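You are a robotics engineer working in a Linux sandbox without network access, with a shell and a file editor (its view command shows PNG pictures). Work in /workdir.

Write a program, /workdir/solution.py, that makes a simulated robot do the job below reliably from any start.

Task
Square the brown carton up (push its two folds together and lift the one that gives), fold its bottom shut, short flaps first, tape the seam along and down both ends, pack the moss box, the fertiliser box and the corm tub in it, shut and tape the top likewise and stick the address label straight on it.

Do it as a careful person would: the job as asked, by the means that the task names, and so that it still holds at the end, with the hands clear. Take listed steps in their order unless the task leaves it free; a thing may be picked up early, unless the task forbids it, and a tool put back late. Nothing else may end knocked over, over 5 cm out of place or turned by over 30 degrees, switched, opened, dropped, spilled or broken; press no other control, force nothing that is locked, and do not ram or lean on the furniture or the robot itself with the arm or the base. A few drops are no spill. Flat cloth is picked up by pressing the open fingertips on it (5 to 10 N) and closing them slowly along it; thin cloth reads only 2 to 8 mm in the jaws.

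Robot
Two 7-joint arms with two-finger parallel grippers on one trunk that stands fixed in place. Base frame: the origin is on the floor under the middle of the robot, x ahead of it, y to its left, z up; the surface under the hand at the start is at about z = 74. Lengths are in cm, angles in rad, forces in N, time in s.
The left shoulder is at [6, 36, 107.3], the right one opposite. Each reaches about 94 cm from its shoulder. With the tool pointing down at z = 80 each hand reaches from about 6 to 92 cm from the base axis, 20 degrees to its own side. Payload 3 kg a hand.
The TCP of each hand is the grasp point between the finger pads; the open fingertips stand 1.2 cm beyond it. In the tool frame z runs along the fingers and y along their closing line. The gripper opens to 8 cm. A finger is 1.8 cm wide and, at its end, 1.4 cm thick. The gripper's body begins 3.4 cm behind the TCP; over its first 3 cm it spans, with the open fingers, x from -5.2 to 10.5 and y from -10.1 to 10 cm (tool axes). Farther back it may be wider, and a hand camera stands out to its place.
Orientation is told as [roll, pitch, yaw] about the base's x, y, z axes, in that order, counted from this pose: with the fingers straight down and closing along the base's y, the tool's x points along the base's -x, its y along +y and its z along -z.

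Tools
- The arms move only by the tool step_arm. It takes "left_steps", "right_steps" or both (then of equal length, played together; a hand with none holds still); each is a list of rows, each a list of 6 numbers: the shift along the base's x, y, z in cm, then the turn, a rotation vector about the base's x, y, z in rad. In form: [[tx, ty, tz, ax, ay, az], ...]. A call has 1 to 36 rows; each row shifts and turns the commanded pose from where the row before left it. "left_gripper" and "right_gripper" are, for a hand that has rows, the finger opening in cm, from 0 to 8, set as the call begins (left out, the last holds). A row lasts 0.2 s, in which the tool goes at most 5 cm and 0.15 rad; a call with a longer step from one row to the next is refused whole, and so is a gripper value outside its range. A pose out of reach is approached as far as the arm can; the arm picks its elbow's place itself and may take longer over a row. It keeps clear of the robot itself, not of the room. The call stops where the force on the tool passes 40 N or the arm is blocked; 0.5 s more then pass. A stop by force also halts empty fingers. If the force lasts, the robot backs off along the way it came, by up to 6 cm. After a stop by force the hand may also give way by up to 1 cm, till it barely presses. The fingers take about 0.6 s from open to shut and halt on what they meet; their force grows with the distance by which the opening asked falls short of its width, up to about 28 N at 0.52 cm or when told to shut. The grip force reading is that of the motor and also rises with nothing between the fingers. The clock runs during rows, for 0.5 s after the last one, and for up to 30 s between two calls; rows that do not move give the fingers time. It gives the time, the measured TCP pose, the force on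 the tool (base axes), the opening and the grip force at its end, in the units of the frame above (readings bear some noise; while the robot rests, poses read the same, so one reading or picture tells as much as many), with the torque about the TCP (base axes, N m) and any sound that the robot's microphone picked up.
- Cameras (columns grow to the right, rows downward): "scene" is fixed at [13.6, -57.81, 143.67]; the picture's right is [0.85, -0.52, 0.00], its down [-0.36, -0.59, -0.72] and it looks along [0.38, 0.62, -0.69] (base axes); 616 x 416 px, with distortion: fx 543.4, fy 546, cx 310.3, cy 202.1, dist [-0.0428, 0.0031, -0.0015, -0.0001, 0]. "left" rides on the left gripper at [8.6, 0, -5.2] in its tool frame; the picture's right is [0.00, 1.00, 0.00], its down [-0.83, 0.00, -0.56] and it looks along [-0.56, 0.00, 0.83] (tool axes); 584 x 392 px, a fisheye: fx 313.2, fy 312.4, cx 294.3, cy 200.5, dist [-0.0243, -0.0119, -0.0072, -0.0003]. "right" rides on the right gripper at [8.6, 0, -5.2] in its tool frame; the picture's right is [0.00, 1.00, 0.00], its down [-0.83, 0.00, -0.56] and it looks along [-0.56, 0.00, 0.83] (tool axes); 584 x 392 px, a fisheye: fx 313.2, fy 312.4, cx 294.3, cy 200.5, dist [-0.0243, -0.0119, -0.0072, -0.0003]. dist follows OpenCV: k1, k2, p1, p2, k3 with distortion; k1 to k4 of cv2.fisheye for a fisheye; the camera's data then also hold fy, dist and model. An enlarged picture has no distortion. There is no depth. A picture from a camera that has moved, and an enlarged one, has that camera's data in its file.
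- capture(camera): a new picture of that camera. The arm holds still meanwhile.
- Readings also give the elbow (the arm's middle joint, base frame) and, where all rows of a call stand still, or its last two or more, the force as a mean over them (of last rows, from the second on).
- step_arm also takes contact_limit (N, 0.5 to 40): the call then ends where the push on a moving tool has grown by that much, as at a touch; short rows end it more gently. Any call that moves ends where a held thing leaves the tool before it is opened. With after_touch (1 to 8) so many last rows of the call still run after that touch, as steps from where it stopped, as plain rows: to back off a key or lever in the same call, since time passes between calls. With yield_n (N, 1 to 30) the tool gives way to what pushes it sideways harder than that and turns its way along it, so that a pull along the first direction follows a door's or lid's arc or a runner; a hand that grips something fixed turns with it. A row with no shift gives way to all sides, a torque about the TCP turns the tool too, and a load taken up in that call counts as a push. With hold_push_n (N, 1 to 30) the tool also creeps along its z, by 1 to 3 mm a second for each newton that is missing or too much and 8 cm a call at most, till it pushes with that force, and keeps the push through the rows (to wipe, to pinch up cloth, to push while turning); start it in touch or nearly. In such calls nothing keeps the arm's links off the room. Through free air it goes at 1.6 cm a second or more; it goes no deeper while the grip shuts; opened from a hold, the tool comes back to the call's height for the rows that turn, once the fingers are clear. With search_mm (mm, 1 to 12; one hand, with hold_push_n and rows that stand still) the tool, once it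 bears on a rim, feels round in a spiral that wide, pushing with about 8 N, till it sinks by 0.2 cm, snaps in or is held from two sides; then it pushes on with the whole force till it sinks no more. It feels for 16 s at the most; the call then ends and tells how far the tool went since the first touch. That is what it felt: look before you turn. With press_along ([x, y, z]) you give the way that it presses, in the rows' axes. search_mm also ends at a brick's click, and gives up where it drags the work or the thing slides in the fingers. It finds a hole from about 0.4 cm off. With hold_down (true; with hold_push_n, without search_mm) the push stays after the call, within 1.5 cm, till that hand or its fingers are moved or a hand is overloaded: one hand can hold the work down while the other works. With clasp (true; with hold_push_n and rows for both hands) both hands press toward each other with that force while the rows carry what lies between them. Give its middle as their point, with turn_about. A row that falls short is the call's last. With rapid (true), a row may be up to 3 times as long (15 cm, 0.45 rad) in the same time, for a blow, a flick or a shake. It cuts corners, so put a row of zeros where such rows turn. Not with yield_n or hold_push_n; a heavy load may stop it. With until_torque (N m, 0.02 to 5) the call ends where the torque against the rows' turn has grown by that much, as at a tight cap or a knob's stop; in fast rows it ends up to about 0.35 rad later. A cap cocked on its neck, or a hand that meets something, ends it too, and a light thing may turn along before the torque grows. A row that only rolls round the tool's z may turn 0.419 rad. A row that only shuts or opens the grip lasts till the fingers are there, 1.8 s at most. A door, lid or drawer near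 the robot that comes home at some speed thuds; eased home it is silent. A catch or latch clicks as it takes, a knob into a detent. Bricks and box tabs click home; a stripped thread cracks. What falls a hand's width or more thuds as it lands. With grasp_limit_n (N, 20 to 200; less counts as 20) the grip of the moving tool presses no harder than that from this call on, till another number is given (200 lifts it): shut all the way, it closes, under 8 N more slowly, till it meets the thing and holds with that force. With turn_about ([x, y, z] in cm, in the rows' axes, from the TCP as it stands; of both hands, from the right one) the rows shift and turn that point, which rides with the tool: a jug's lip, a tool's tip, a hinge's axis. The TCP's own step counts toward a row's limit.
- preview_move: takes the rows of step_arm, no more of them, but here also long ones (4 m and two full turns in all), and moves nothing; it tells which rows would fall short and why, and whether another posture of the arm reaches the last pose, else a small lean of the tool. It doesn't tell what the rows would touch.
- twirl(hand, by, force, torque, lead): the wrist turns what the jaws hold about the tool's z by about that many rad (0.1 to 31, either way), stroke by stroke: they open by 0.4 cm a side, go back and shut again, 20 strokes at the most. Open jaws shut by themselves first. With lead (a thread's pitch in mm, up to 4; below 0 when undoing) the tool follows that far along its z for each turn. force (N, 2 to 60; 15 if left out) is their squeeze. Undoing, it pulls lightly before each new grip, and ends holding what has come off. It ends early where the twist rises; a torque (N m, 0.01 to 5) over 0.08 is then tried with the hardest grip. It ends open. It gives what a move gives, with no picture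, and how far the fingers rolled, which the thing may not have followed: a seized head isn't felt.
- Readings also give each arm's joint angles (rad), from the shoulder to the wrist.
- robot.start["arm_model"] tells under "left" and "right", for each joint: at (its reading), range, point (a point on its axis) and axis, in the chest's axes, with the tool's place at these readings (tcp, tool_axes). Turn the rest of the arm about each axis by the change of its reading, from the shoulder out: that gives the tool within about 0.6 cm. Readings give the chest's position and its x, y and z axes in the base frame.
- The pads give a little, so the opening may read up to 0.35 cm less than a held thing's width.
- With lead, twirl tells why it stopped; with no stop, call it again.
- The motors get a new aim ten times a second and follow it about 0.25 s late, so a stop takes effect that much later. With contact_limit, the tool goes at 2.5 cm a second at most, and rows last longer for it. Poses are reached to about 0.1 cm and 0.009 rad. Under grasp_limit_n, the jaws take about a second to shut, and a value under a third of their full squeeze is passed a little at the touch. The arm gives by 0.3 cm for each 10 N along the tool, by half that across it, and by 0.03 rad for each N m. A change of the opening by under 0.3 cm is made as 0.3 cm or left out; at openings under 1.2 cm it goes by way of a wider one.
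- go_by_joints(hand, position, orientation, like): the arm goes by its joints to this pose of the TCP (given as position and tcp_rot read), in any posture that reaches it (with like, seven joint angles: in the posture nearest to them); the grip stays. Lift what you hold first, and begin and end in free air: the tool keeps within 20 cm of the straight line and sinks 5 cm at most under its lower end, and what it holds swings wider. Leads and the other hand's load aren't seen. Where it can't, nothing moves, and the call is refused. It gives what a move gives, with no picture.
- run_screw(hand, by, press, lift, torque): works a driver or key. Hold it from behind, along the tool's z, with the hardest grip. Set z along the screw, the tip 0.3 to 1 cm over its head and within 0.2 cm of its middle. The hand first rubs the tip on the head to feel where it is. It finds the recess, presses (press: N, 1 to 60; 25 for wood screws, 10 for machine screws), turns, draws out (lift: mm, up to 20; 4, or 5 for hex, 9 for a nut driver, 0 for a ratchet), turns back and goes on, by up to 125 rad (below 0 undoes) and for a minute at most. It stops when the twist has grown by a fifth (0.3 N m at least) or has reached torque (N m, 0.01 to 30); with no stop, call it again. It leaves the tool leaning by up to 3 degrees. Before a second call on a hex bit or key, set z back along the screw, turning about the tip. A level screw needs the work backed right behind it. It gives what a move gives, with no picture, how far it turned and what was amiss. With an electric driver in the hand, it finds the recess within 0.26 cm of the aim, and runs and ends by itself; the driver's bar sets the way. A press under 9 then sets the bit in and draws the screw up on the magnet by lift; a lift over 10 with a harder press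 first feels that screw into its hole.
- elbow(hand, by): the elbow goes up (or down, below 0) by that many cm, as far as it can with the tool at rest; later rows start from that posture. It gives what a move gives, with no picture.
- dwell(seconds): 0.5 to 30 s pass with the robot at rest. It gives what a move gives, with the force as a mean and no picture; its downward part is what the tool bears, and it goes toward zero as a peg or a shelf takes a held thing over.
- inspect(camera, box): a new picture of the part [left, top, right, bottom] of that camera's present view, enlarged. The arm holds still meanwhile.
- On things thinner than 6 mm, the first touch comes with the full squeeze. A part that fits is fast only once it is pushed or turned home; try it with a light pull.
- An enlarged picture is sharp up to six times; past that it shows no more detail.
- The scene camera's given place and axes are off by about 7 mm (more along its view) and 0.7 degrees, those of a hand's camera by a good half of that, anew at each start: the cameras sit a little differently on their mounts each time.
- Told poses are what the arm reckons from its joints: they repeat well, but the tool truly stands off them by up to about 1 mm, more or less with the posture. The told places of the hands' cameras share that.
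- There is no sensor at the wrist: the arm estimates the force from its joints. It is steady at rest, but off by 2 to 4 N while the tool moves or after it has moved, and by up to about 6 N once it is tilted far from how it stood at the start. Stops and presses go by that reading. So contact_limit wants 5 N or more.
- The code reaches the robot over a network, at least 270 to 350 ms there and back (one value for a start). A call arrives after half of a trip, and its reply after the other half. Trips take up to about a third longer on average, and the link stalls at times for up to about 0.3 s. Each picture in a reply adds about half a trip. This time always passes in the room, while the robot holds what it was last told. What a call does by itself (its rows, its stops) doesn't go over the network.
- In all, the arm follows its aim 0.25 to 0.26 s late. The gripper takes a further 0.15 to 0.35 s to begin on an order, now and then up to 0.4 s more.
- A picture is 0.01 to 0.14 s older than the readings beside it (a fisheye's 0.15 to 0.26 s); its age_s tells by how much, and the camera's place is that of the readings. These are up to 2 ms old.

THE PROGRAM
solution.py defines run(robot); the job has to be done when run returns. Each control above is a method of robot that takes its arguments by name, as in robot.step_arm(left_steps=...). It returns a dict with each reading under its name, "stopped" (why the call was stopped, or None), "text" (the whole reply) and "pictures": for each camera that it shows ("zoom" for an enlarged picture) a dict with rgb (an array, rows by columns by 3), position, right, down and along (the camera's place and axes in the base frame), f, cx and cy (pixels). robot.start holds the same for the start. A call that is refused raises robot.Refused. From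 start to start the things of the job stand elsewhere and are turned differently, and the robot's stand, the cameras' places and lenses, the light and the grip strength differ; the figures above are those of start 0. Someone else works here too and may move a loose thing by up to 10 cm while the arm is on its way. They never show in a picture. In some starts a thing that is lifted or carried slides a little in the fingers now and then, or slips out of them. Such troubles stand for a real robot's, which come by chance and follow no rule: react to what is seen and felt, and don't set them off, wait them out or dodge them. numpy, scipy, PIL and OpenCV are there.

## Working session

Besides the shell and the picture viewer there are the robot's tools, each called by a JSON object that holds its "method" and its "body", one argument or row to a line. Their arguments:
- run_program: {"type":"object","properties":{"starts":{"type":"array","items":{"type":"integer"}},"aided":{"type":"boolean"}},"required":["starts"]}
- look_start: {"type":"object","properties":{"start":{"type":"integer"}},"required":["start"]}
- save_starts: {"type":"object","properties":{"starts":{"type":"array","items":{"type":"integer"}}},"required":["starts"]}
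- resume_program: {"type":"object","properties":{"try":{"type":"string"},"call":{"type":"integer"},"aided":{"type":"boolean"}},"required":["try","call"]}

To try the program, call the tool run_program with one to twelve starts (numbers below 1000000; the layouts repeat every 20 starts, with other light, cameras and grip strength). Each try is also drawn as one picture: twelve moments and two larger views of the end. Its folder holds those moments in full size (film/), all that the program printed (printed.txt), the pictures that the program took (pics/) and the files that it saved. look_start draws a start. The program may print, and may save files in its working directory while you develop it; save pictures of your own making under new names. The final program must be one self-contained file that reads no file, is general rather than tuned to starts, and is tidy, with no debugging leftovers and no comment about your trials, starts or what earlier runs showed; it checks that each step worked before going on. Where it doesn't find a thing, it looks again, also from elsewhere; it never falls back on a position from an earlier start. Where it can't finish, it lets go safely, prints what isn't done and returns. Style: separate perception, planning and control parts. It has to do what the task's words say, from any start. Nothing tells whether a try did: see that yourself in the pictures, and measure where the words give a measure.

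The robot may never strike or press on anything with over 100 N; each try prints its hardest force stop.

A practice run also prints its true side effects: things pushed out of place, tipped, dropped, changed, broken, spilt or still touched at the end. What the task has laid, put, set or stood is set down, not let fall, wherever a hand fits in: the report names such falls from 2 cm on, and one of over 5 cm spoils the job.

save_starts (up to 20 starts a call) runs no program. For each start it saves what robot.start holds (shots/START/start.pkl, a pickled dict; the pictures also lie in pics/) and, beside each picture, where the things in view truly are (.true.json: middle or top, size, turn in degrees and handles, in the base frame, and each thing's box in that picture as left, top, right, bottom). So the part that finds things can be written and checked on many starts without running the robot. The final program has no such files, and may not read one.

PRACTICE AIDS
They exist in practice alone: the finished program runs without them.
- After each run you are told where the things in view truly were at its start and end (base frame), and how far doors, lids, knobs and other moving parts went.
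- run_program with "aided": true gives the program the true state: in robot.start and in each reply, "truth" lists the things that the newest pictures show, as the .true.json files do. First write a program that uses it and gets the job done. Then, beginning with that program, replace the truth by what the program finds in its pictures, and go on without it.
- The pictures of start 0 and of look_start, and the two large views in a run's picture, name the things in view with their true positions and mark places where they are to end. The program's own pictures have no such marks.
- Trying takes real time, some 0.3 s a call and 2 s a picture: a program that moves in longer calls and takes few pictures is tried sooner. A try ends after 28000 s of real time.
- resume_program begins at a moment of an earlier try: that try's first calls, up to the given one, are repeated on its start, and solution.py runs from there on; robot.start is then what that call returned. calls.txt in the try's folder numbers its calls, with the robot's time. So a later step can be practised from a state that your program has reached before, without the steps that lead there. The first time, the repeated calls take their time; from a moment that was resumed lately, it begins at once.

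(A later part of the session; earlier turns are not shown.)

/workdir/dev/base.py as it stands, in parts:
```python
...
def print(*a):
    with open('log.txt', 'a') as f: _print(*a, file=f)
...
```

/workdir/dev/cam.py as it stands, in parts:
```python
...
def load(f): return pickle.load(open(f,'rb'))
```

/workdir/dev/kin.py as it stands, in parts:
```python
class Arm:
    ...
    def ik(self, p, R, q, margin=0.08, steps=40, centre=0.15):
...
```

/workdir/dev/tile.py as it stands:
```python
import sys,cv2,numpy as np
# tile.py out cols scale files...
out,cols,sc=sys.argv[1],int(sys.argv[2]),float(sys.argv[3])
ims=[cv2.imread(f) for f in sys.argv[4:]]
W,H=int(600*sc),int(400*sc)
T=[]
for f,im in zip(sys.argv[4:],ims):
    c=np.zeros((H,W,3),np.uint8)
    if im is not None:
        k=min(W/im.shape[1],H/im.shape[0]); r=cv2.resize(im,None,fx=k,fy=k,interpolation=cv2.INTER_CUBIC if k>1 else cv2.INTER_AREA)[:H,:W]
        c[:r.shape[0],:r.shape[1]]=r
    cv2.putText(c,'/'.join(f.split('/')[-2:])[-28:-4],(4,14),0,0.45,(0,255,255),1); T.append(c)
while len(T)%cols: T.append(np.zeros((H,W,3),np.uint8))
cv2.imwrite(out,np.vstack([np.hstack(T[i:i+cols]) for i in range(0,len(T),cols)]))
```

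View /tmp/a.png

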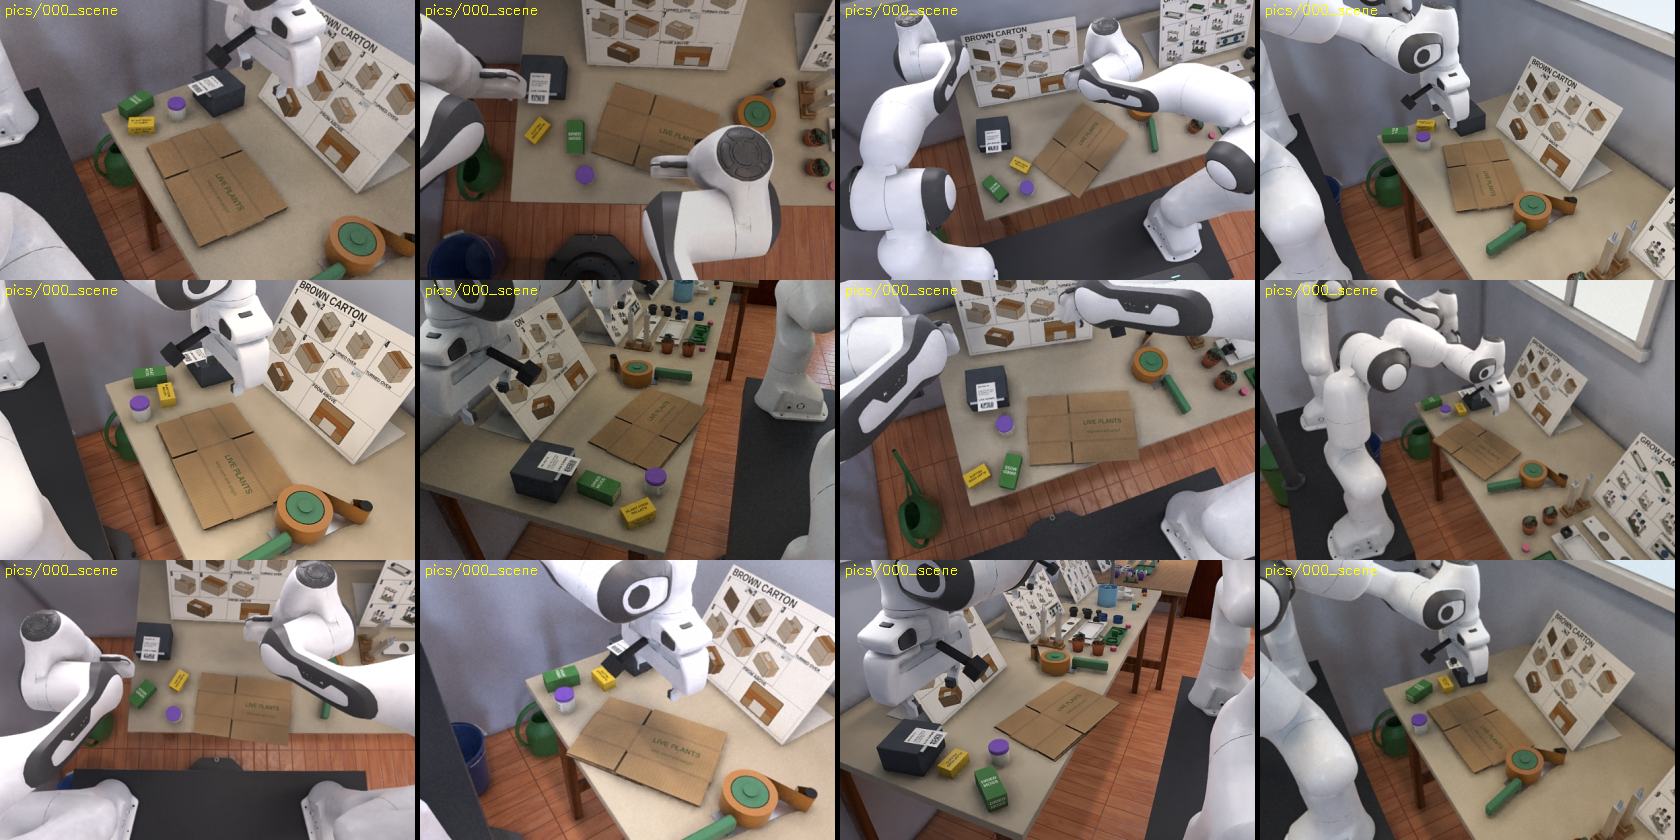

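```bash
cd /workdir; python3 dev/tile.py /tmp/a.png 4 0.7 $(for s in 0 1 2 8 14 19; do echo shots/$s/pics/000_left.png shots/$s/pics/000_right.png; done); cat dev/cam.py; python3 - <<'E'
import pickle,numpy as np
for s in range(20):
    d=pickle.load(open(f'shots/{s}/start.pkl','rb'))
    p=d['pictures']['left']
    print(s,d['left_position'],d['right_position'],d['chest position'],round(p['f'],1),np.round(d['pictures']['scene']['position']))
print({k:v for k,v in p.items() if k!='rgb'}); print(d.keys())
E
```

```text
import numpy as np, cv2, pickle
def axes(pic):
    C=np.column_stack([pic['right'],pic['down'],pic['along']]).astype(float)
    u,_,vt=np.linalg.svd(C); return u@vt
def project(pic,P):
    P=np.asarray(P,float); q=(P-np.asarray(pic['position']))@axes(pic)
    x,y,z=q[...,0],q[...,1],q[...,2]
    m=pic.get('model'); k=pic.get('dist')
    if m=='fisheye':
        r=np.hypot(x,y)+1e-12; th=np.arctan2(r,z); t2=th*th
        d=th*(1+t2*(k[0]+t2*(k[1]+t2*(k[2]+t2*k[3])))); a,b=x/r*d,y/r*d
    else:
        a,b=x/z,y/z
        if m=='radial':
            r2=a*a+b*b; g=1+r2*(k[0]+r2*(k[1]+r2*k[4]))
            a,b=a*g+2*k[2]*a*b+k[3]*(r2+2*a*a),b*g+k[2]*(r2+2*b*b)+2*k[3]*a*b
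    return np.stack([pic['f']*a+pic['cx'],pic.get('fy',pic['f'])*b+pic['cy']],-1)
def ray(pic,uv):
    uv=np.asarray(uv,float); a=(uv[...,0]-pic['cx'])/pic['f']; b=(uv[...,1]-pic['cy'])/pic.get('fy',pic['f'])
    m=pic.get('model'); k=pic.get('dist')
    if m=='fisheye':
        d=np.hypot(a,b)+1e-12; th=d.copy()
        for _ in range(12):
            t2=th*th; th=d/(1+t2*(k[0]+t2*(k[1]+t2*(k[2]+t2*k[3]))))
        q=np.stack([a/d*np.sin(th),b/d*np.sin(th),np.cos(th)],-1)
    else:
        if m=='radial':
            a0,b0=a,b
            for _ in range(8):
                r2=a*a+b*b; g=1+r2*(k[0]+r2*(k[1]+r2*k[4]))
                a,b=(a0-2*k[2]*a*b-k[3]*(r2+2*a*a))/g,(b0-k[2]*(r2+2*b*b)-2*k[3]*a*b)/g
        q=np.stack([a,b,np.ones_like(a)],-1); q/=np.linalg.norm(q,axis=-1,keepdims=True)
    return q@axes(pic).T
def ortho(pic,o,e1,e2,r1,r2,res):
    s=np.arange(r1[0],r1[1],res); t=np.arange(r2[1],r2[0],-res)
    S,T=np.meshgrid(s,t); P=np.asarray(o)+S[...,None]*np.asarray(e1)+T[...,None]*np.asarray(e2)
    uv=project(pic,P).astype(np.float32)
    im=cv2.remap(pic['rgb'][:,:,::-1].copy(),uv[...,0],uv[...,1],cv2.INTER_CUBIC)
    return im
def grid(im,r1,r2,res,step=1):
    im=im.copy()
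    for s in range(int(np.ceil(r1[0])),int(r1[1])+1):
        if s%step: continue
        x=int((s-r1[0])/res); cv2.line(im,(x,0),(x,8),(0,255,255),1); cv2.putText(im,str(s),(x+1,20),0,0.35,(0,255,255),1)
        for t in range(int(np.ceil(r2[0])),int(r2[1])+1):
            if t%step==0: cv2.circle(im,(x,int((r2[1]-t)/res)),1,(255,255,0),-1)
    for t in range(int(np.ceil(r2[0])),int(r2[1])+1):
        if t%step==0: cv2.putText(im,str(t),(0,int((r2[1]-t)/res)+4),0,0.35,(0,255,255),1)
    return im
def load(f): return pickle.load(open(f,'rb'))
0 [52.63, 37.99, 107.1] [49.22, -17.58, 106.88] [0.01, 0.02, 107.3] 313.2 [ 14. -58. 144.]
1 [61.32, 13.68, 103.42] [46.55, -30.83, 101.76] [0.01, 0.01, 107.31] 313.2 [ 41. -17. 171.]
2 [64.04, 26.39, 106.26] [49.6, -20.16, 102.99] [0.0, 0.01, 107.29] 313.2 [ -6.  11. 204.]
3 [56.37, 23.59, 106.54] [47.4, -24.75, 104.46] [-0.0, -0.01, 107.3] 313.2 [ 12. -96. 157.]
4 [60.12, 14.42, 102.72] [44.67, -26.53, 102.16] [0.01, 0.02, 107.28] 313.2 [ 19. -71. 141.]
5 [60.69, 28.62, 106.64] [53.1, -13.56, 107.43] [-0.0, -0.01, 107.29] 313.2 [ 23.  67. 139.]
6 [56.15, 19.02, 105.26] [57.99, -24.18, 102.27] [-0.01, -0.01, 107.31] 313.2 [ 15.   3. 165.]
7 [63.44, 25.56, 99.55] [59.86, -20.43, 99.85] [0.02, -0.0, 107.29] 313.2 [   4. -116.  188.]
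8 [40.9, 32.42, 99.91] [50.74, -15.3, 100.44] [-0.01, 0.01, 107.29] 313.2 [ 18.   4. 171.]
9 [62.38, 12.17, 101.0] [52.8, -32.72, 99.21] [-0.01, 0.02, 107.32] 313.2 [ 21. -74. 142.]
10 [53.68, 32.71, 104.09] [64.38, -21.05, 106.61] [-0.01, 0.01, 107.31] 313.2 [ 17.  70. 134.]
11 [60.95, 21.86, 106.4] [58.07, -25.52, 100.43] [0.0, -0.0, 107.29] 313.2 [ 25.  57. 137.]
12 [64.13, 21.82, 108.41] [56.34, -26.61, 103.67] [-0.0, -0.02, 107.29] 313.2 [ 40.   5. 170.]
13 [53.85, 13.86, 101.76] [57.87, -29.16, 102.75] [0.01, 0.0, 107.3] 313.2 [ 44. -72. 146.]
14 [48.11, 6.23, 99.24] [46.05, -34.56, 98.71] [0.01, 0.0, 107.28] 313.2 [ 14.  21. 155.]
15 [52.67, 12.07, 107.1] [51.41, -32.5, 101.62] [-0.0, -0.0, 107.31] 313.2 [ 17. -10. 167.]
16 [54.48, 33.73, 102.3] [54.02, -22.81, 104.18] [-0.0, -0.0, 107.3] 313.2 [ 10. -57. 142.]
17 [49.65, 33.49, 99.61] [61.11, -14.86, 97.62] [-0.0, -0.0, 107.31] 313.2 [  11. -126.  172.]
18 [59.12, 13.49, 98.27] [52.96, -28.1, 106.32] [-0.0, -0.01, 107.31] 313.2 [  6. -66. 153.]
19 [56.54, 19.32, 105.82] [46.29, -23.55, 104.07] [-0.01, 0.01, 107.32] 313.2 [  9. -94. 159.]
{'position': array([ 48.02,  19.25, 111.02]), 'right': array([9.e-04, 1.e+00, 1.e-04]), 'down': array([ 8.259e-01, -8.000e-04,  5.639e-01]), 'along': array([ 5.639e-01, -4.000e-04, -8.259e-01]), 'f': 313.2, 'cx': 294.3, 'cy': 200.5, 'fy': 312.4, 'dist': array([-0.0243, -0.0119, -0.0072, -0.0003]), 'model': 'fisheye', 'age_s': 0.188}
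dict_keys(['stopped', 'text', 't', 'left_position', 'left_tcp_rot', 'left_ft_force', 'left_moment', 'left_opening', 'left_grip_force', 'left_joint angles', 'left_elbow', 'right_position', 'right_tcp_rot', 'right_ft_force', 'right_moment', 'right_opening', 'right_grip_force', 'right_joint angles', 'right_elbow', 'chest position', 'chest axes', 'pictures', 'arm_model'])
```

View /tmp/a.png

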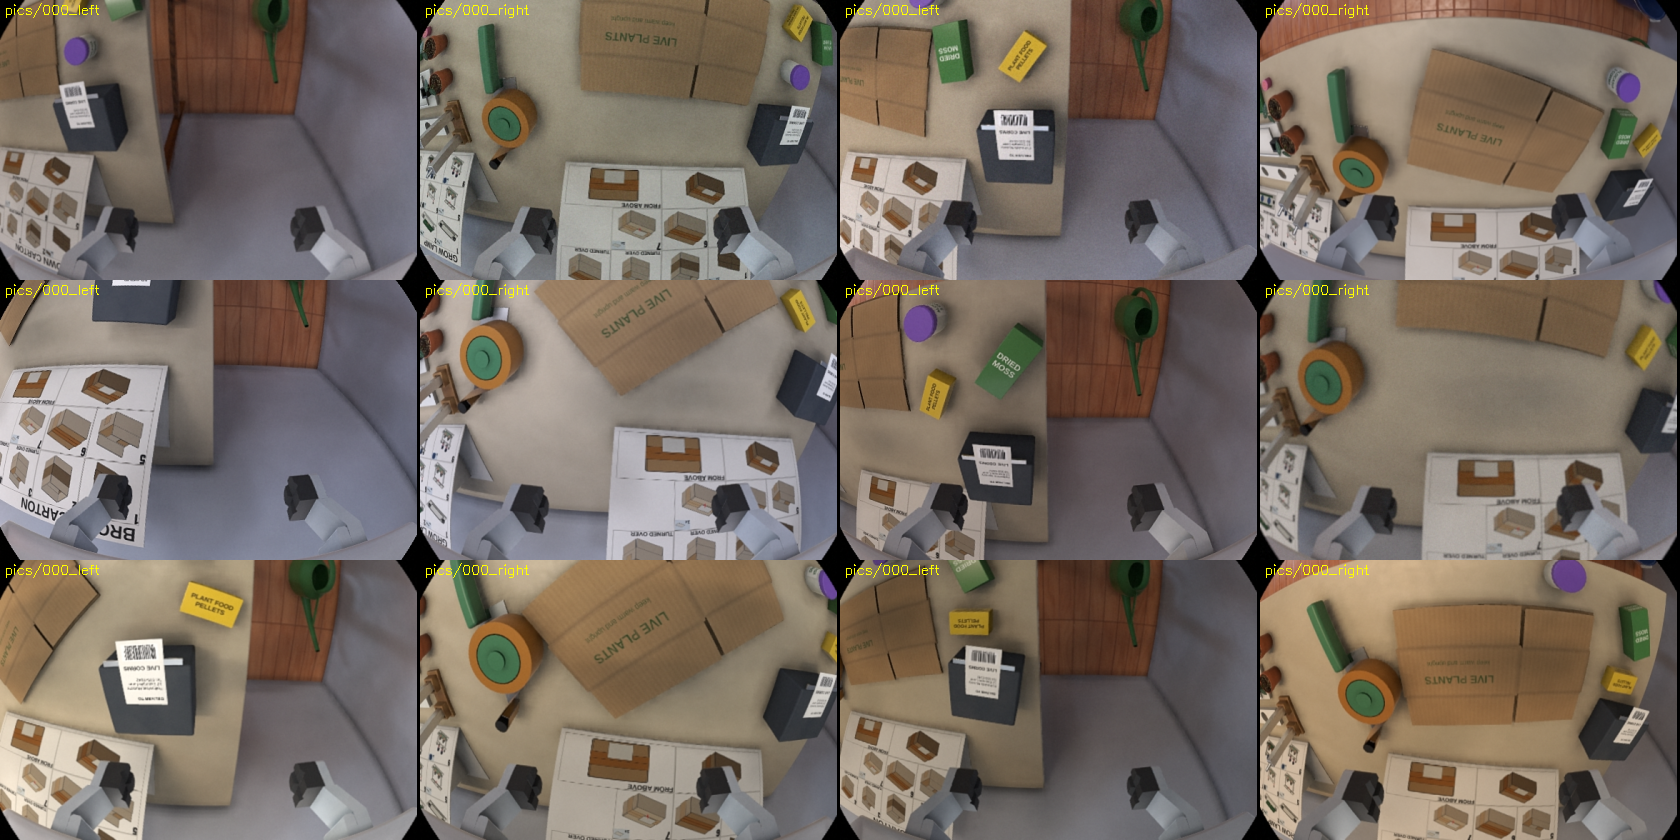

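```bash
cd /workdir; ls runs/054_start16 runs/053_start16; cat runs/054_start16/log.txt | cut -c1-170 | head -60; python3 dev/tile.py /tmp/a.png 3 1 runs/054_start16/up_right.png runs/054_start16/w_right.png runs/054_start16/l2.png runs/054_start16/s2.png  runs/055_start16/l1.png runs/055_start16/r2.png
```

```text
runs/053_start16:
both_left.png
both_right.png
both_scene.png
calls.txt
film
film.png
h_left.png
h_right.png
h_scene.png
held_right.png
held_scene.png
log.txt
pics
printed.txt
solution.py
stop_left.png
stop_right.png
stop_scene.png

runs/054_start16:
calls.txt
film
film.png
l2.pkl
l2.png
log.txt
pics
printed.txt
s2.pkl
s2.png
solution.py
up_right.png
w_right.png
## long C[56.9, -19.4, 78.7] y-94.0 t90 BBF=90 BTF=90.4 BW=90.9 FBF=90 FTF=90.4 LBF=89.7 LTF=90 LW=89.1 RBF=89.7 RTF=90 RW=89.1 [light module {'name': 'light module', 'ce
   m [ 50.2  -18.95  78.7 ] e [-0.07 -1.    0.  ] t [-0. -0.  1.]
   travel right 2 1 dq 0.01 [-0.2, -0.2, -0.2, 2.3, -0.0, 1.1, -0.4]
   pivot FR [0.5, -0.5, 0.3] M [-0.08, -0.06, 0.02] op 4.99 FL [-5.5, -2.4, 28.2] []
## pivot C[56.9, -19.4, 78.7] y-94.0 t90 BTF=90.4 BW=90.9 FTF=90.4 RBF=89.7 RTF=90 RW=89.1 [light module {'name': 'light module', 'centre': [39.6, -65.2, 74.9], 'size': [
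   m [ 50.2 -19.   78.7] e [-0.07 -1.    0.  ] t [-0. -0.  1.]
   travel right 2 1 dq 0.03 [-0.1, -0.3, -0.1, 2.4, -0.0, 1.0, -0.2]
## gun C[56.9, -19.4, 78.7] y-94.0 t90 BTF=90.4 BW=90.9 FTF=90.4 RBF=89.7 RTF=90 RW=89.1  FL [-5.6, -2.3, 28.2] FR [0.3, -0.4, 1.2]
   at FR [0.2, -0.7, 1.6] M [0.11, -0.15, -0.05] op 4.49 FL [-5.1, -2.1, 28.5] []
   grip FR [-0.6, 0.0, 0.7] M [0.16, -0.06, -0.02] op 2.21 FL [-4.9, -2.2, 28.3] []
l22.1 post12.0 pots0.4 feeder48.9 z75.8 arms5.9
   up FR [2.4, -0.7, -4.7] M [-0.18, 0.35, -0.18] op 2.21 FL [-5.0, -2.1, 28.3] []
   beta 15.6 len 4.24 vy 1.68 2.0 0 []
l20.3 post10.4 pots15.0 feeder50.8 z95.3 arms3.5
   travel right 2 1 dq 0.01 [0.9, -0.7, -1.2, 2.2, -0.7, 1.0, 0.0]
   pivot FR [1.0, -0.6, -5.7] M [-0.08, 0.12, -0.09] op 2.21 FL [0.1, 0.4, 34.3] []
## pivot C[56.9, -19.3, 78.7] y-94.0 t90 BTF=90.4 BW=90.9 FTF=90.4 RBF=89.7 RTF=90 RW=89.1 [lamp bar {'name': 'lamp bar', 'centre': [65.5, -79.0, 74.7], 'size': [26.8, 5.
   m [ 50.2  -18.95  78.7 ] e [-0.07 -1.    0.  ] t [-0. -0.  1.]
   travel right 2 1 dq 0.0 [-0.0, 0.7, 0.5, 1.3, 0.5, 2.3, 0.4]
   beta 14.2 len 4.27 vy 1.66 91.0 92 []
l18.0 post40.3 pots38.9 feeder18.8 z89.1 arms12.7
l11.3 post37.0 pots36.1 feeder16.7 z78.6 arms8.6
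   wall FR [2.3, 3.9, -1.7] M [0.34, 0.09, -0.25] op 2.25 FL [-0.9, -0.9, 32.5] []
   up FR [2.9, -1.7, -2.0] M [-0.16, 0.3, -0.27] op 2.25 FL [-0.9, -0.9, 32.8] ['heard: rip']
   corner FR [3.3, -1.8, 6.5] M [0.06, 0.18, -0.15] op 2.21 FL [-0.9, -0.7, 32.5] ['heard: rip, rip, rip']
l14.4 post31.4 pots32.7 feeder24.3 z83.3 arms4.8
## c C[56.9, -19.3, 78.7] y-94.0 t90 BTF=90.3 BW=90.9 FTF=90.4 LTF=90 RBF=89.7 RTF=90 RW=89.1  FL [0.4, -0.6, -1.5] FR [3.1, -2.0, 7.6]
   m [ 50.2  -18.95  78.7 ] e [-0.07 -1.    0.  ] t [-0. -0.  1.]
   travel left 4 3 dq 0.01 [0.3, 0.2, 0.2, 2.3, 1.3, 0.7, 0.9]
   top FR [2.1, -1.9, 7.5] M [-0.01, -0.08, -0.22] op 2.21 FL [1.0, 0.9, -1.0] ['heard: rip, rip, rip, rip']
   hold FR [1.4, -2.5, 5.8] M [-0.04, -0.05, -0.28] op 2.21 FL [0.4, 1.0, 14.5] []
l14.8 post20.9 pots23.5 feeder34.0 z83.4 arms2.6
   s8 1 FR [1.0, -2.0, 3.6] M [-0.17, -0.08, -0.07] op 2.21 FL [0.3, 0.7, 14.2] ['heard: rip']
   s9.5 1.05 FR [1.5, -3.0, 1.0] M [-0.47, -0.1, -0.27] op 2.21 FL [0.2, 0.7, 14.4] ['heard: rip']
   s10.3 1.05 FR [2.0, -1.9, -1.6] M [-0.85, -0.04, -0.04] op 2.19 FL [-0.1, 0.8, 14.3] []
   s11 0.7 FR [3.0, -2.0, -2.7] M [-0.75, 0.14, -0.01] op 2.19 FL [-0.1, 0.9, 14.2] []
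   s11.3 0 FR [2.4, -3.0, -0.9] M [-0.81, -0.19, -0.08] op 2.19 FL [-0.3, 0.8, 14.4] []
   s11.2 -1 FR [1.1, -5.5, -1.3] M [-1.1, 0.0, -0.18] op 2.21 FL [-0.2, 0.9, 13.7] ['heard: rip']
   s11.15 -2.5 FR [2.5, -6.3, -1.7] M [-1.1, 0.04, 0.0] op 2.21 FL [-0.2, 1.0, 13.8] ['heard: rip']
   s11.15 -5.2 FR [2.0, -7.7, -0.8] M [-1.06, -0.06, -0.35] op 2.21 FL [-0.2, 0.9, 13.8] ['heard: snap, rip']
l16.8 post1.0 pots1.6 feeder42.4 z76.9 arms18.2
   al55 FR [2.5, -3.0, -3.1] M [-0.66, -0.07, -0.28] op 2.21 FL [-0.1, 1.0, 13.5] []
   al45 FR [1.0, -3.5, -1.6] M [-0.68, -0.15, -0.31] op 2.21 FL [-0.1, 1.6, 14.6] []
   al38 FR [2.8, -5.6, -2.9] M [-0.81, 0.11, -0.48] op 2.21 FL [-0.3, 1.3, 14.4] ['heard: snap']
   off FR [3.1, -3.8, -3.4] M [-0.57, 0.31, -0.37] op 2.21 FL [-0.3, 1.4, 14.6] []
   travel right 3 2 dq 0.0 [-0.3, -0.2, 0.1, 2.8, 0.3, 0.3, -0.5]
   beta 14.8 len 4.38 vy 1.73 2.0 1 []
goal blocked -8.131640026795164
```

View /tmp/a.png

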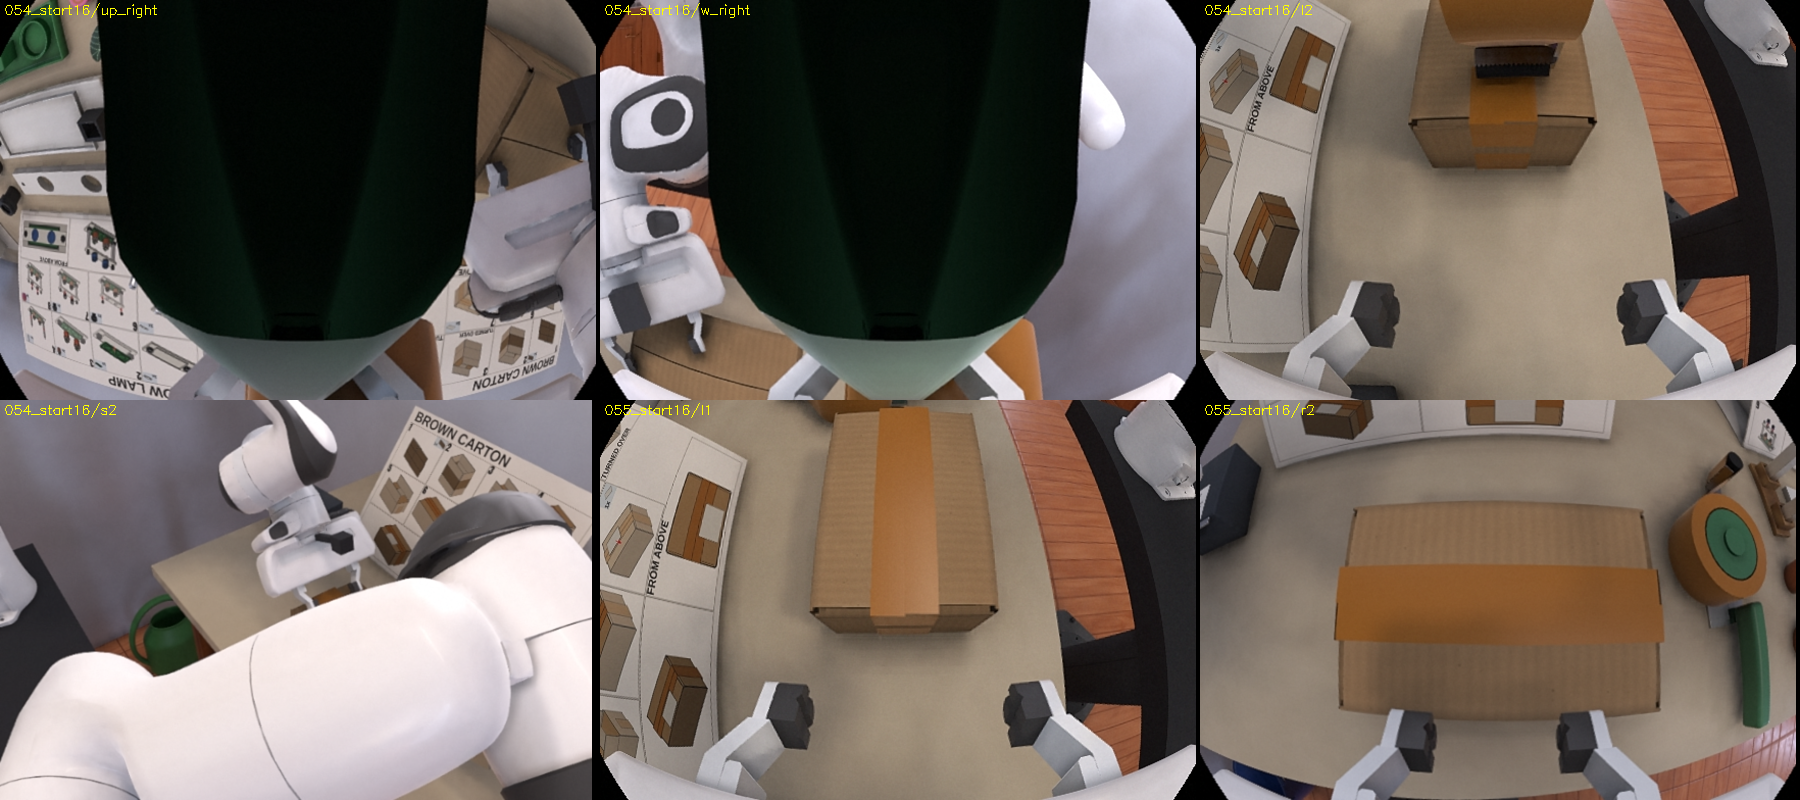

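```bash
mkdir -p /workdir/src; cd /workdir
cat > src/10_geometry.py <<'E'
"""Make up a carton, pack it, tape it shut and label it with a two-armed robot.

The file has four parts: geometry, perception, planning and control.
Lengths are in cm and angles in degrees unless a name says otherwise.
A pose is a pair (position, rotation matrix) in the base frame.
"""
import math
from dataclasses import dataclass, field, replace

import cv2
import numpy as np
from scipy.optimize import least_squares
from scipy.spatial.transform import Rotation

# ======================================================================================
# Geometry
# ======================================================================================

X, Y, Z = np.eye(3)
TABLE = 74.0
HANDS = ("left", "right")
TOOL_DOWN = np.diag([-1.0, 1.0, -1.0])
LENS = np.array([8.6, 0.0, -5.2])
LENS_AXES = np.array([[0.0, -0.8272, -0.562], [1.0, 0.0, 0.0], [0.0, -0.562, 0.8272]])


class Trouble(Exception):
    """A step could not be done as planned."""


def vec(*values):
    return np.array(values, float)


def unit(v):
    return np.asarray(v, float) / np.linalg.norm(v)


def sin(degrees):
    return math.sin(math.radians(degrees))


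def cos(degrees):
    return math.cos(math.radians(degrees))


def wrap(degrees, period=360.0):
    return (degrees + period / 2) % period - period / 2


def heading(degrees):
    return vec(cos(degrees), sin(degrees), 0.0)


def across(direction):
    """The level direction a quarter turn to the left of the given one."""
    return vec(-direction[1], direction[0], 0.0)


def rotation(axis, degrees):
    return Rotation.from_rotvec(unit(axis) * math.radians(degrees)).as_matrix()


def yawed(degrees):
    c, s = cos(degrees), sin(degrees)
    return np.array([[c, -s, 0.0], [s, c, 0.0], [0.0, 0.0, 1.0]])


def turn_between(first, second):
    """Rotation vector (rad) that takes the first orientation to the second."""
    return Rotation.from_matrix(second @ first.T).as_rotvec()


def squared_up(matrix):
    u, _, vt = np.linalg.svd(matrix)
    return u @ vt


def axes_zx(z, x):
    z = unit(z)
    x = unit(x - z * (z @ x))
    return np.column_stack([x, np.cross(z, x), z])


def axes_zy(z, y):
    z = unit(z)
    y = unit(y - z * (z @ y))
    return np.column_stack([np.cross(y, z), y, z])


def shifted(pose, by):
    return pose[0] + by, pose[1]


def backed(pose, distance):
    """The pose drawn back along its fingers."""
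    return pose[0] - distance * pose[1][:, 2], pose[1]


def other(hand):
    return "right" if hand == "left" else "left"


CORNERS = np.array([[i, j, k] for i in (-1, 1) for j in (-1, 1) for k in (-1, 1)], float)


@dataclass
class Box:
    centre: np.ndarray
    axes: np.ndarray
    half: np.ndarray

    def corners(self):
        return self.centre + (CORNERS * self.half) @ self.axes.T


def upright_box(x, y, yaw, length, width, height, floor=TABLE):
    return Box(vec(x, y, floor + height / 2), yawed(yaw), vec(length, width, height) / 2)


def gap_to_boxes(balls, boxes):
    """Least distance from balls (..., n, 4) to any of the boxes, for each set of n balls."""
    least = np.full(balls.shape[:-2], 99.0)
    for box in boxes:
        over = np.abs((balls[..., :3] - box.centre) @ box.axes) - box.half
        distance = np.linalg.norm(np.maximum(over, 0), axis=-1) + np.minimum(over.max(axis=-1), 0)
        least = np.minimum(least, (distance - balls[..., 3]).min(axis=-1))
    return least


def gap_between(first, second):
    distance = np.linalg.norm(first[:, None, :3] - second[None, :, :3], axis=2)
    return float((distance - first[:, None, 3] - second[None, :, 3]).min())


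def row_of_balls(start, end, radius, count):
    return [np.r_[p, radius] for p in np.linspace(np.asarray(start, float), np.asarray(end, float), count)]


E
cat > src/30_arms.py <<'E'
# ======================================================================================
# Planning: the arms
# ======================================================================================

PALM_BALLS = np.array(
    row_of_balls((0, -8.2, -5.6), (0, 8.2, -5.6), 2.1, 9)
    + row_of_balls((0, -7.1, -8), (0, 7.1, -8), 3.1, 7)
    + row_of_balls((0, 0, -21.7), (0, 0, -13.7), 4.8, 3)
    + [[9.3, 0, -6.3, 2.3], [5.5, 0, -7.5, 1.2], [-3.5, 0, -7.4, 2.6]])


def finger_balls(opening):
    return np.array([ball for side in (-1, 1) for ball in (
        [0, side * (opening / 2 + 0.7), 0.2, 1.1], [0, side * (opening / 2 + 2.0), -2.2, 1.5])])


def placed(balls, pose):
    return np.c_[pose[0] + balls[:, :3] @ pose[1].T, balls[:, 3]]


class Arm:
    """Kinematics and outline (as balls) of one arm, from the joint axes that the robot reports."""

    def __init__(self, model, chest, chest_axes):
        frame = np.array(chest_axes, float).T
        self.zero = np.array(model["at"])
        self.low, self.high = np.array(model["range"]).T
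        self.points = np.array(model["point"]) @ frame.T + chest
        self.axes = np.array([unit(frame @ axis) for axis in model["axis"]])
        self.tcp = frame @ np.array(model["tcp"]) + chest
        self.tool = squared_up(frame @ np.array(model["tool_axes"]).T)
        self.cross = np.array([[[0, -z, y], [z, 0, -x], [-y, x, 0]] for x, y, z in self.axes])
        self.cross2 = self.cross @ self.cross
        shoulder, elbow, wrist, pitch = self.points[0], self.points[3], self.points[4], self.axes[5]
        fore = self.axes[4] * np.sign(self.axes[4] @ (wrist - elbow))
        links = [
            (1, row_of_balls(shoulder, self.points[2], 6, 6)),
            (2, row_of_balls(elbow - 5 * self.axes[3], elbow + 5 * self.axes[3], 6, 3)),
            (3, row_of_balls(wrist - 38.4 * fore, wrist - 22.4 * fore, 5.8, 4)),
            (4, row_of_balls(wrist - 20 * fore + 4 * pitch, wrist + 8.5 * pitch, 3.8, 6)),
            (4, row_of_balls(wrist, wrist + 6 * pitch, 5.3, 2)),
            (5, row_of_balls(wrist, self.tcp - 20.7 * self.tool[:, 2], 5.2, 3))]
        self.link_of_ball = np.array([link for link, balls in links for _ in balls])
        self.link_balls = np.array([ball for _, balls in links for ball in balls])
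        self.pedestal = np.array(row_of_balls(shoulder - 28 * Z, shoulder, 8, 5))

    def _links(self, q):
        change = np.asarray(q) - self.zero
        turns = np.eye(3) + np.sin(change)[:, None, None] * self.cross
        turns += (1 - np.cos(change))[:, None, None] * self.cross2
        rotations, shifts = np.zeros((7, 3, 3)), np.zeros((7, 3))
        r, t = np.eye(3), np.zeros(3)
        for i in range(7):
            pivot = r @ self.points[i] + t
            r = r @ turns[i]
            t = pivot - r @ self.points[i]
            rotations[i], shifts[i] = r, t
        return rotations, shifts

    def pose(self, q):
        r, t = self._links(q)
        return r[6] @ self.tcp + t[6], r[6] @ self.tool

    def balls(self, q, tool_balls):
        r, t = self._links(q)
        link = self.link_of_ball
        centres = np.einsum("nij,nj->ni", r[link], self.link_balls[:, :3]) + t[link]
        tool = placed(tool_balls, (r[6] @ self.tcp + t[6], r[6] @ self.tool))
        return np.vstack([np.c_[centres, self.link_balls[:, 3]], tool])

    def room(self, q):
        """How far the nearest joint is from its limit, in rad."""
        return float(np.minimum(q - self.low, self.high - q).min())

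    def solve(self, pose, q, steps=40):
        """Joint angles near q for the pose, kept off the joint limits; None if there are none."""
        q = np.array(q, float)
        middle, half = (self.low + self.high) / 2, (self.high - self.low) / 2
        for step in range(steps + 1):
            r, t = self._links(q)
            tcp = r[6] @ self.tcp + t[6]
            error = np.r_[(pose[0] - tcp) / 30, turn_between(r[6] @ self.tool, pose[1])]
            if step == steps or (step > 3 and np.linalg.norm(error) < 1e-3):
                break
            axes = np.einsum("nij,nj->ni", r, self.axes)
            levers = tcp - np.einsum("nij,nj->ni", r, self.points) - t
            jacobian = np.vstack([np.cross(axes, levers).T / 30, axes.T])
            used = (q - middle) / half
            weighted = jacobian / (1 + 20 * used ** 8)
            inverse = weighted.T @ np.linalg.inv(weighted @ jacobian.T + 1e-4 * np.eye(6))
            drift = -0.08 * used ** 5 * (step < steps - 6)
            change = inverse @ (error - jacobian @ drift) + drift
            q += change * min(1.0, 0.4 / (np.abs(change).max() + 1e-9))
            q = np.clip(q, self.low + 0.05, self.high - 0.05)
        return q if np.linalg.norm(error) < 0.005 else None


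class Planner:
    """Finds postures and collision-free joint paths among boxes and the other arm."""

    def __init__(self, start):
        self.arms = {hand: Arm(start["arm_model"][hand], vec(*start["chest position"]), start["chest axes"])
                     for hand in HANDS}
        self.pedestals = np.vstack([arm.pedestal for arm in self.arms.values()])
        self.boxes = {}
        self.load = {hand: np.zeros((0, 4)) for hand in HANDS}
        self.opening = {hand: 8.0 for hand in HANDS}
        self.random = np.random.default_rng(0)

    def tool_balls(self, hand):
        return np.vstack([PALM_BALLS, finger_balls(self.opening[hand]), self.load[hand]])

    def balls(self, hand, q):
        return self.arms[hand].balls(q, self.tool_balls(hand))

    def body_gap(self, balls, partner):
        """Spare distance of an arm from itself, the pedestals and the other arm."""
        gaps = [gap_between(balls[24:], balls[:9]) - 1, gap_between(balls[24:40], balls[9:17]),
                gap_between(balls[43:], balls[9:19]), gap_between(balls[12:], self.pedestals) - 2]
        if partner is not None:
            gaps.append(gap_between(balls, partner) - 2)
        return min(gaps)

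    def gap(self, hand, q, partner):
        balls = self.balls(hand, q)
        over_table = (balls[:, 2] - balls[:, 3]).min() - TABLE
        return min(self.body_gap(balls, partner), over_table, float(gap_to_boxes(balls[9:], self.boxes.values())))

    def follow(self, hand, poses, seed, partner):
        """Joint angles at the first pose, and how comfortably the arm then follows the rest."""
        arm, first, merit = self.arms[hand], None, 9.0
        q = seed
        for pose in poses:
            before, q = q, arm.solve(pose, q)
            if q is None or (first is not None and np.abs(q - before).max() > 1.3):
                return None, -99.0
            balls = self.balls(hand, q)
            around = float(gap_to_boxes(balls[9:24], self.boxes.values()))
            over_table = (balls[:24, 2] - balls[:24, 3]).min() - TABLE
            merit = min(merit, 12 * arm.room(q) - 1, self.body_gap(balls, partner), around - 1, over_table - 1)
            first = q if first is None else first
        return first, merit

    def postures(self, hand, poses, seeds, partner):
        """Postures for starting on the poses, the best first; the given seeds are preferred."""
        arm, found = self.arms[hand], []
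        for rank in range(len(seeds) + 24):
            if rank < len(seeds):
                seed, bonus = seeds[rank], 1.0
            else:
                seed, bonus = seeds[0] + self.random.normal(0, 0.15 + 0.04 * rank, 7), 0.0
            q, merit = self.follow(hand, poses, np.clip(seed, arm.low + 0.1, arm.high - 0.1), partner)
            if q is not None and merit > -2:
                found.append((min(merit, 3.0) + bonus - 0.3 * np.linalg.norm(q - seeds[0]), rank, q))
                if merit > 2:
                    break
        return [q for _, _, q in sorted(found, key=lambda item: item[:2], reverse=True)]

    def route(self, hand, start, goal, partner, margin=4.0):
        """Corners of a joint path that keeps the margin wherever its two ends allow it."""
        arm = self.arms[hand]
        start_gap, goal_gap = self.gap(hand, start, partner), self.gap(hand, goal, partner)

        def free(a, b):
            count = int(np.abs(b - a).max() / 0.06) + 2
            for k in self.random.permutation(count):
                q = a + (b - a) * k / (count - 1)
                needed = min(margin, start_gap - 0.3 + 4 * np.abs(q - start).max(),
                             goal_gap - 0.3 + 4 * np.abs(q - goal).max())
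                if self.gap(hand, q, partner) < needed:
                    return False
            return True

        if free(start, goal):
            return [start, goal]
        vias = [start + (goal - start) * self.random.uniform(0, 1)
                + self.random.normal(0, self.random.uniform(0.1, 0.8), 7) for _ in range(600)]
        vias = [np.clip(q, arm.low + 0.2, arm.high - 0.2) for q in vias]
        vias.sort(key=lambda q: np.linalg.norm(q - start) + np.linalg.norm(q - goal))
        heads, tails = [], []
        for q in vias:
            if self.gap(hand, q, partner) < margin:
                continue
            from_start, to_goal = free(start, q), free(q, goal)
            if from_start and to_goal:
                return [start, q, goal]
            if from_start:
                heads.append(q)
                for tail in tails[:5]:
                    if free(q, tail):
                        return [start, q, tail, goal]
            if to_goal:
                tails.append(q)
                for head in heads[:5]:
                    if free(head, q):
                        return [start, head, q, goal]
        return None

    def legs(self, hand, start, goal):
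        """Splits a straight joint move into legs on which the tool stays near its chord."""
        track = np.array([self.arms[hand].pose(q)[0] for q in np.linspace(start, goal, 9)])
        swing = np.linalg.norm(track - np.linspace(track[0], track[-1], 9), axis=1).max()
        if swing < 12 and track[:, 2].min() > min(track[0, 2], track[-1, 2]) - 3:
            return [goal]
        middle = (start + goal) / 2
        return self.legs(hand, start, middle) + self.legs(hand, middle, goal)


def view_pose(eye, target, down):
    """Tool pose that puts the hand's camera at the eye, looking at the target."""
    tool = squared_up(axes_zy(target - eye, down) @ LENS_AXES.T)
    return eye - tool @ LENS, tool


E
cat > /tmp/ik.py <<'E'
import pickle,sys,time
for f in ('10_geometry','30_arms'): exec(open('/workdir/src/%s.py'%f).read())
START=pickle.load(open('/workdir/shots/16/start.pkl','rb'))
pl=Planner(START)
E
cat > /tmp/t.py <<'E'
exec(open('/tmp/ik.py').read())
V=vec
S=[(V(38,14,118),V(44,10,74),0),(V(42,4,112),V(66,-6,76),25),(V(58,20,112),V(62,-6,74),-70),(V(60,8,114),V(52,0,74),70),(V(50,-4,116),V(50,2,74),-30)]
for h,sg in (('left',1),('right',-1)):
  q=V(0,0,0,2.2,0,1,0)
  for eye,t,yaw in S:
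    m=lambda p:V(p[0],-10+sg*(p[1]+10),p[2])
    P=view_pose(m(eye),m(t),heading(sg*yaw)+Z*0)
    t0=time.time(); qs=pl.postures(h,[P],[V(0,0,0,2.2,0,1,0)],None); q=qs[0]
    b=pl.balls(h,q); print(h,np.round(P[0]),np.round(q,1),round(pl.arms[h].room(q),2),round((b[9:,2]-b[9:,3]).min()),round(pl.gap(h,q,None),1),round(time.time()-t0,3))
E
python3 /tmp/t.py
```

```text
left [ 43.  13. 110.] [ 0.2 -0.1  0.2  2.1  0.3  1.6  0.3] 0.93 108 12.1 0.002
left [ 50.   4. 106.] [ 0.3 -0.1  0.3  2.3  0.7  0.8  0.4] 0.73 103 12.5 0.001
left [ 60.  12. 107.] [ 0.2  0.2  0.2  1.8  0.   1.2 -0.8] 1.24 105 8.6 0.001
left [ 60.  10. 104.] [0.1 0.3 0.1 1.9 0.8 1.3 1.2] 0.92 102 11.2 0.001
left [ 54.  -5. 107.] [ 0.6  1.   0.3  0.5 -0.2  2.3  0.3] 0.38 105 7.5 0.002
right [ 43. -33. 110.] [ 0.  -0.2  0.   2.2  0.1  1.6 -0. ] 0.8 108 10.5 0.001
right [ 50. -24. 106.] [ 0.1 -0.3  0.   2.5  0.6  1.   0.1] 0.58 103 10.1 0.001
right [ 60. -32. 107.] [ 0.   0.1  0.   2.   0.1  1.2 -1.2] 1.06 105 11.1 0.001
right [ 60. -30. 104.] [-0.1  0.3 -0.1  1.9  0.7  1.6  0.9] 1.14 102 8.7 0.001
right [ 54. -15. 107.] [ 0.3  0.4  0.2  1.6 -0.2  1.9  0. ] 1.24 105 9.1 0.001
```

```bash
cd /workdir; cat > src/40_hands.py <<'E'
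# ======================================================================================
# Control: the hands
# ======================================================================================

class Hands:
    """Moves the two arms and keeps their latest readings."""

    def __init__(self, robot):
        self.robot = robot
        self.reading = robot.start
        self.planner = Planner(robot.start)
        self.aim = {hand: self.pose(hand) for hand in HANDS}
        self.sounds = []

    def pose(self, hand):
        turn = Rotation.from_euler("xyz", self.reading[hand + "_tcp_rot"]).as_matrix()
        return vec(*self.reading[hand + "_position"]), turn @ TOOL_DOWN

    def joints(self, hand):
        return vec(*self.reading[hand + "_joint angles"])

    def force(self, hand):
        return vec(*self.reading[hand + "_ft_force"])

    def opening(self, hand):
        return self.reading[hand + "_opening"]

    def balls(self, hand):
        return self.planner.balls(hand, self.joints(hand))

    def _note(self, reply):
        self.reading = reply
        for hand in HANDS:
            self.planner.opening[hand] = self.opening(hand)
        for line in reply["text"].splitlines():
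            if line.startswith("heard:"):
                self.sounds += [word.strip() for word in line[len("heard:"):].split(",")]

    def wait(self, seconds):
        self._note(self.robot.dwell(seconds=seconds))

    def _rows(self, paths, step, turn):
        rows = {hand: [] for hand in paths}
        paths = {hand: [self.aim[hand]] + path for hand, path in paths.items()}
        for i in range(max(map(len, paths.values())) - 1):
            legs = {}
            for hand, path in paths.items():
                a, b = path[min(i, len(path) - 1)], path[min(i + 1, len(path) - 1)]
                legs[hand] = np.r_[b[0] - a[0], turn_between(a[1], b[1])]
            size = max(max(np.linalg.norm(leg[:3]) / step, np.linalg.norm(leg[3:]) / turn) for leg in legs.values())
            count = max(1, math.ceil(size - 1e-6))
            for hand, leg in legs.items():
                rows[hand] += [(leg / count).tolist()] * count
        return rows

    def move(self, paths, step=4.0, turn=0.13, grip=None, **options):
        """Plays {hand: poses} together; step (cm) and turn (rad) are the most for one row.

        With a contact_limit it tells whether the hand touched something.
        """
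        rows = self._rows(paths, step, turn)
        if grip is not None:
            options.update({hand + "_gripper": grip for hand in paths})
        for first in range(0, len(next(iter(rows.values()))), 36):
            steps = {hand + "_steps": rows[hand][first:first + 36] for hand in rows}
            self._note(self.robot.step_arm(**steps, **options))
            if self.reading["stopped"]:
                self.aim.update({hand: self.pose(hand) for hand in paths})
                if "contact_limit" in options:
                    return True
                raise Trouble("a move was stopped: " + self.reading["stopped"])
        for hand, path in paths.items():
            self.aim[hand], (position, axes) = path[-1], self.pose(hand)
            give = 1.2 + np.linalg.norm(self.force(hand)) / 15
            twist = np.linalg.norm(turn_between(axes, path[-1][1]))
            if np.linalg.norm(position - path[-1][0]) > give or twist > 0.1:
                self.aim[hand] = self.pose(hand)
                raise Trouble("the %s hand fell short of its aim" % hand)
        return False

    def go(self, hand, *poses, **options):
        return self.move({hand: list(poses)}, **options)

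    def both(self, *pairs, **options):
        """Plays (left pose, right pose) pairs."""
        return self.move({hand: [pair[k] for pair in pairs] for k, hand in enumerate(HANDS)}, **options)

    def grip(self, hand, opening, **options):
        self.go(hand, *[self.aim[hand]] * 6, grip=opening, **options)

    def travel(self, hand, poses, posture=None):
        """Goes round all obstacles to the first pose, in a posture that suits the poses after it too."""
        planner, start, partner = self.planner, self.joints(hand), self.balls(other(hand))
        seeds = [start] if posture is None else [vec(*posture), start]
        for goal in planner.postures(hand, poses, seeds, partner)[:3]:
            corners = planner.gap(hand, goal, partner) > -0.5 and planner.route(hand, start, goal, partner)
            if corners:
                break
        else:
            raise Trouble("no way found for the %s arm" % hand)
        for a, b in zip(corners, corners[1:]):
            for q in planner.legs(hand, a, b):
                self._swing(hand, q)
        self.go(hand, poses[0])

    def _swing(self, hand, q):
        arm = self.planner.arms[hand]
        position, axes = arm.pose(q)
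        angles = Rotation.from_matrix(axes @ TOOL_DOWN.T).as_euler("xyz")
        try:
            self._note(self.robot.go_by_joints(hand=hand, position=position.tolist(),
                                               orientation=angles.tolist(), like=q.tolist()))
        except self.robot.Refused:
            start = self.joints(hand)
            count = int(np.abs(q - start).max() / 0.12) + 2
            self.go(hand, *[arm.pose(between) for between in np.linspace(start, q, count)[1:]])
            return
        self.aim[hand] = self.pose(hand)
        if self.reading["stopped"]:
            raise Trouble("a move was stopped: " + self.reading["stopped"])

    def shoot(self, hand):
        """A picture from the hand's camera, with what is needed to place it."""
        picture = self.robot.capture(camera=hand)["pictures"][hand]
        return Shot(hand, picture, self.pose(hand), self.opening(hand), self.balls(other(hand)))


E
cat > /tmp/survey.py <<'E'
@dataclass
class Shot:
    hand: str
    picture: dict
    tool: tuple
    opening: float
    partner: np.ndarray

import pickle
def log(*a):
    with open('log.txt','a') as f: print(*a,file=f)
OVERHEAD=(0,0,0,2.2,0,1,0)
SURVEY=[((50,-3,116),(48,0,74),-30),((42,4,112),(66,-6,76),25),((60,8,114),(52,0,74),70),((58,20,112),(62,-6,74),-70),((36,18,118),(42,14,74),0)]
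def run(robot):
    h=Hands(robot)
    h.planner.boxes={'near':upright_box(60,-10,0,80,200,17),'far':upright_box(98,-10,0,50,200,27)}
    last={}
    def pose(hand,eye,t,yaw):
        sg=1 if hand=='left' else -1
        m=lambda p:vec(p[0],-10+sg*(p[1]+10),p[2])
        return view_pose(m(eye),m(t),heading(sg*yaw))
    shots=[]; truth={}
    try:
        h.travel('right',[pose('right',*SURVEY[-1])],OVERHEAD)
        for hand in HANDS:
            for s in (SURVEY if hand=='left' else SURVEY[::-1]):
                h.travel(hand,[pose(hand,*s)],OVERHEAD)
                rep=robot.capture(camera=hand)
                shots.append(dict(hand=hand,picture=rep['pictures'][hand],tool=h.pose(hand),opening=h.opening(hand),partner=h.balls(other(hand))))
                for x in rep['truth']: truth[x['name']+('' if 'pot' not in x['name'] and 'post' not in x['name'] else str(x['centre']))]=x
    except Trouble as e: log('TROUBLE',e)
    pickle.dump((shots,truth),open('survey.pkl','wb'))
E
cat src/10_geometry.py src/30_arms.py src/40_hands.py /tmp/survey.py > solution.py
```

```text
(no output)
```

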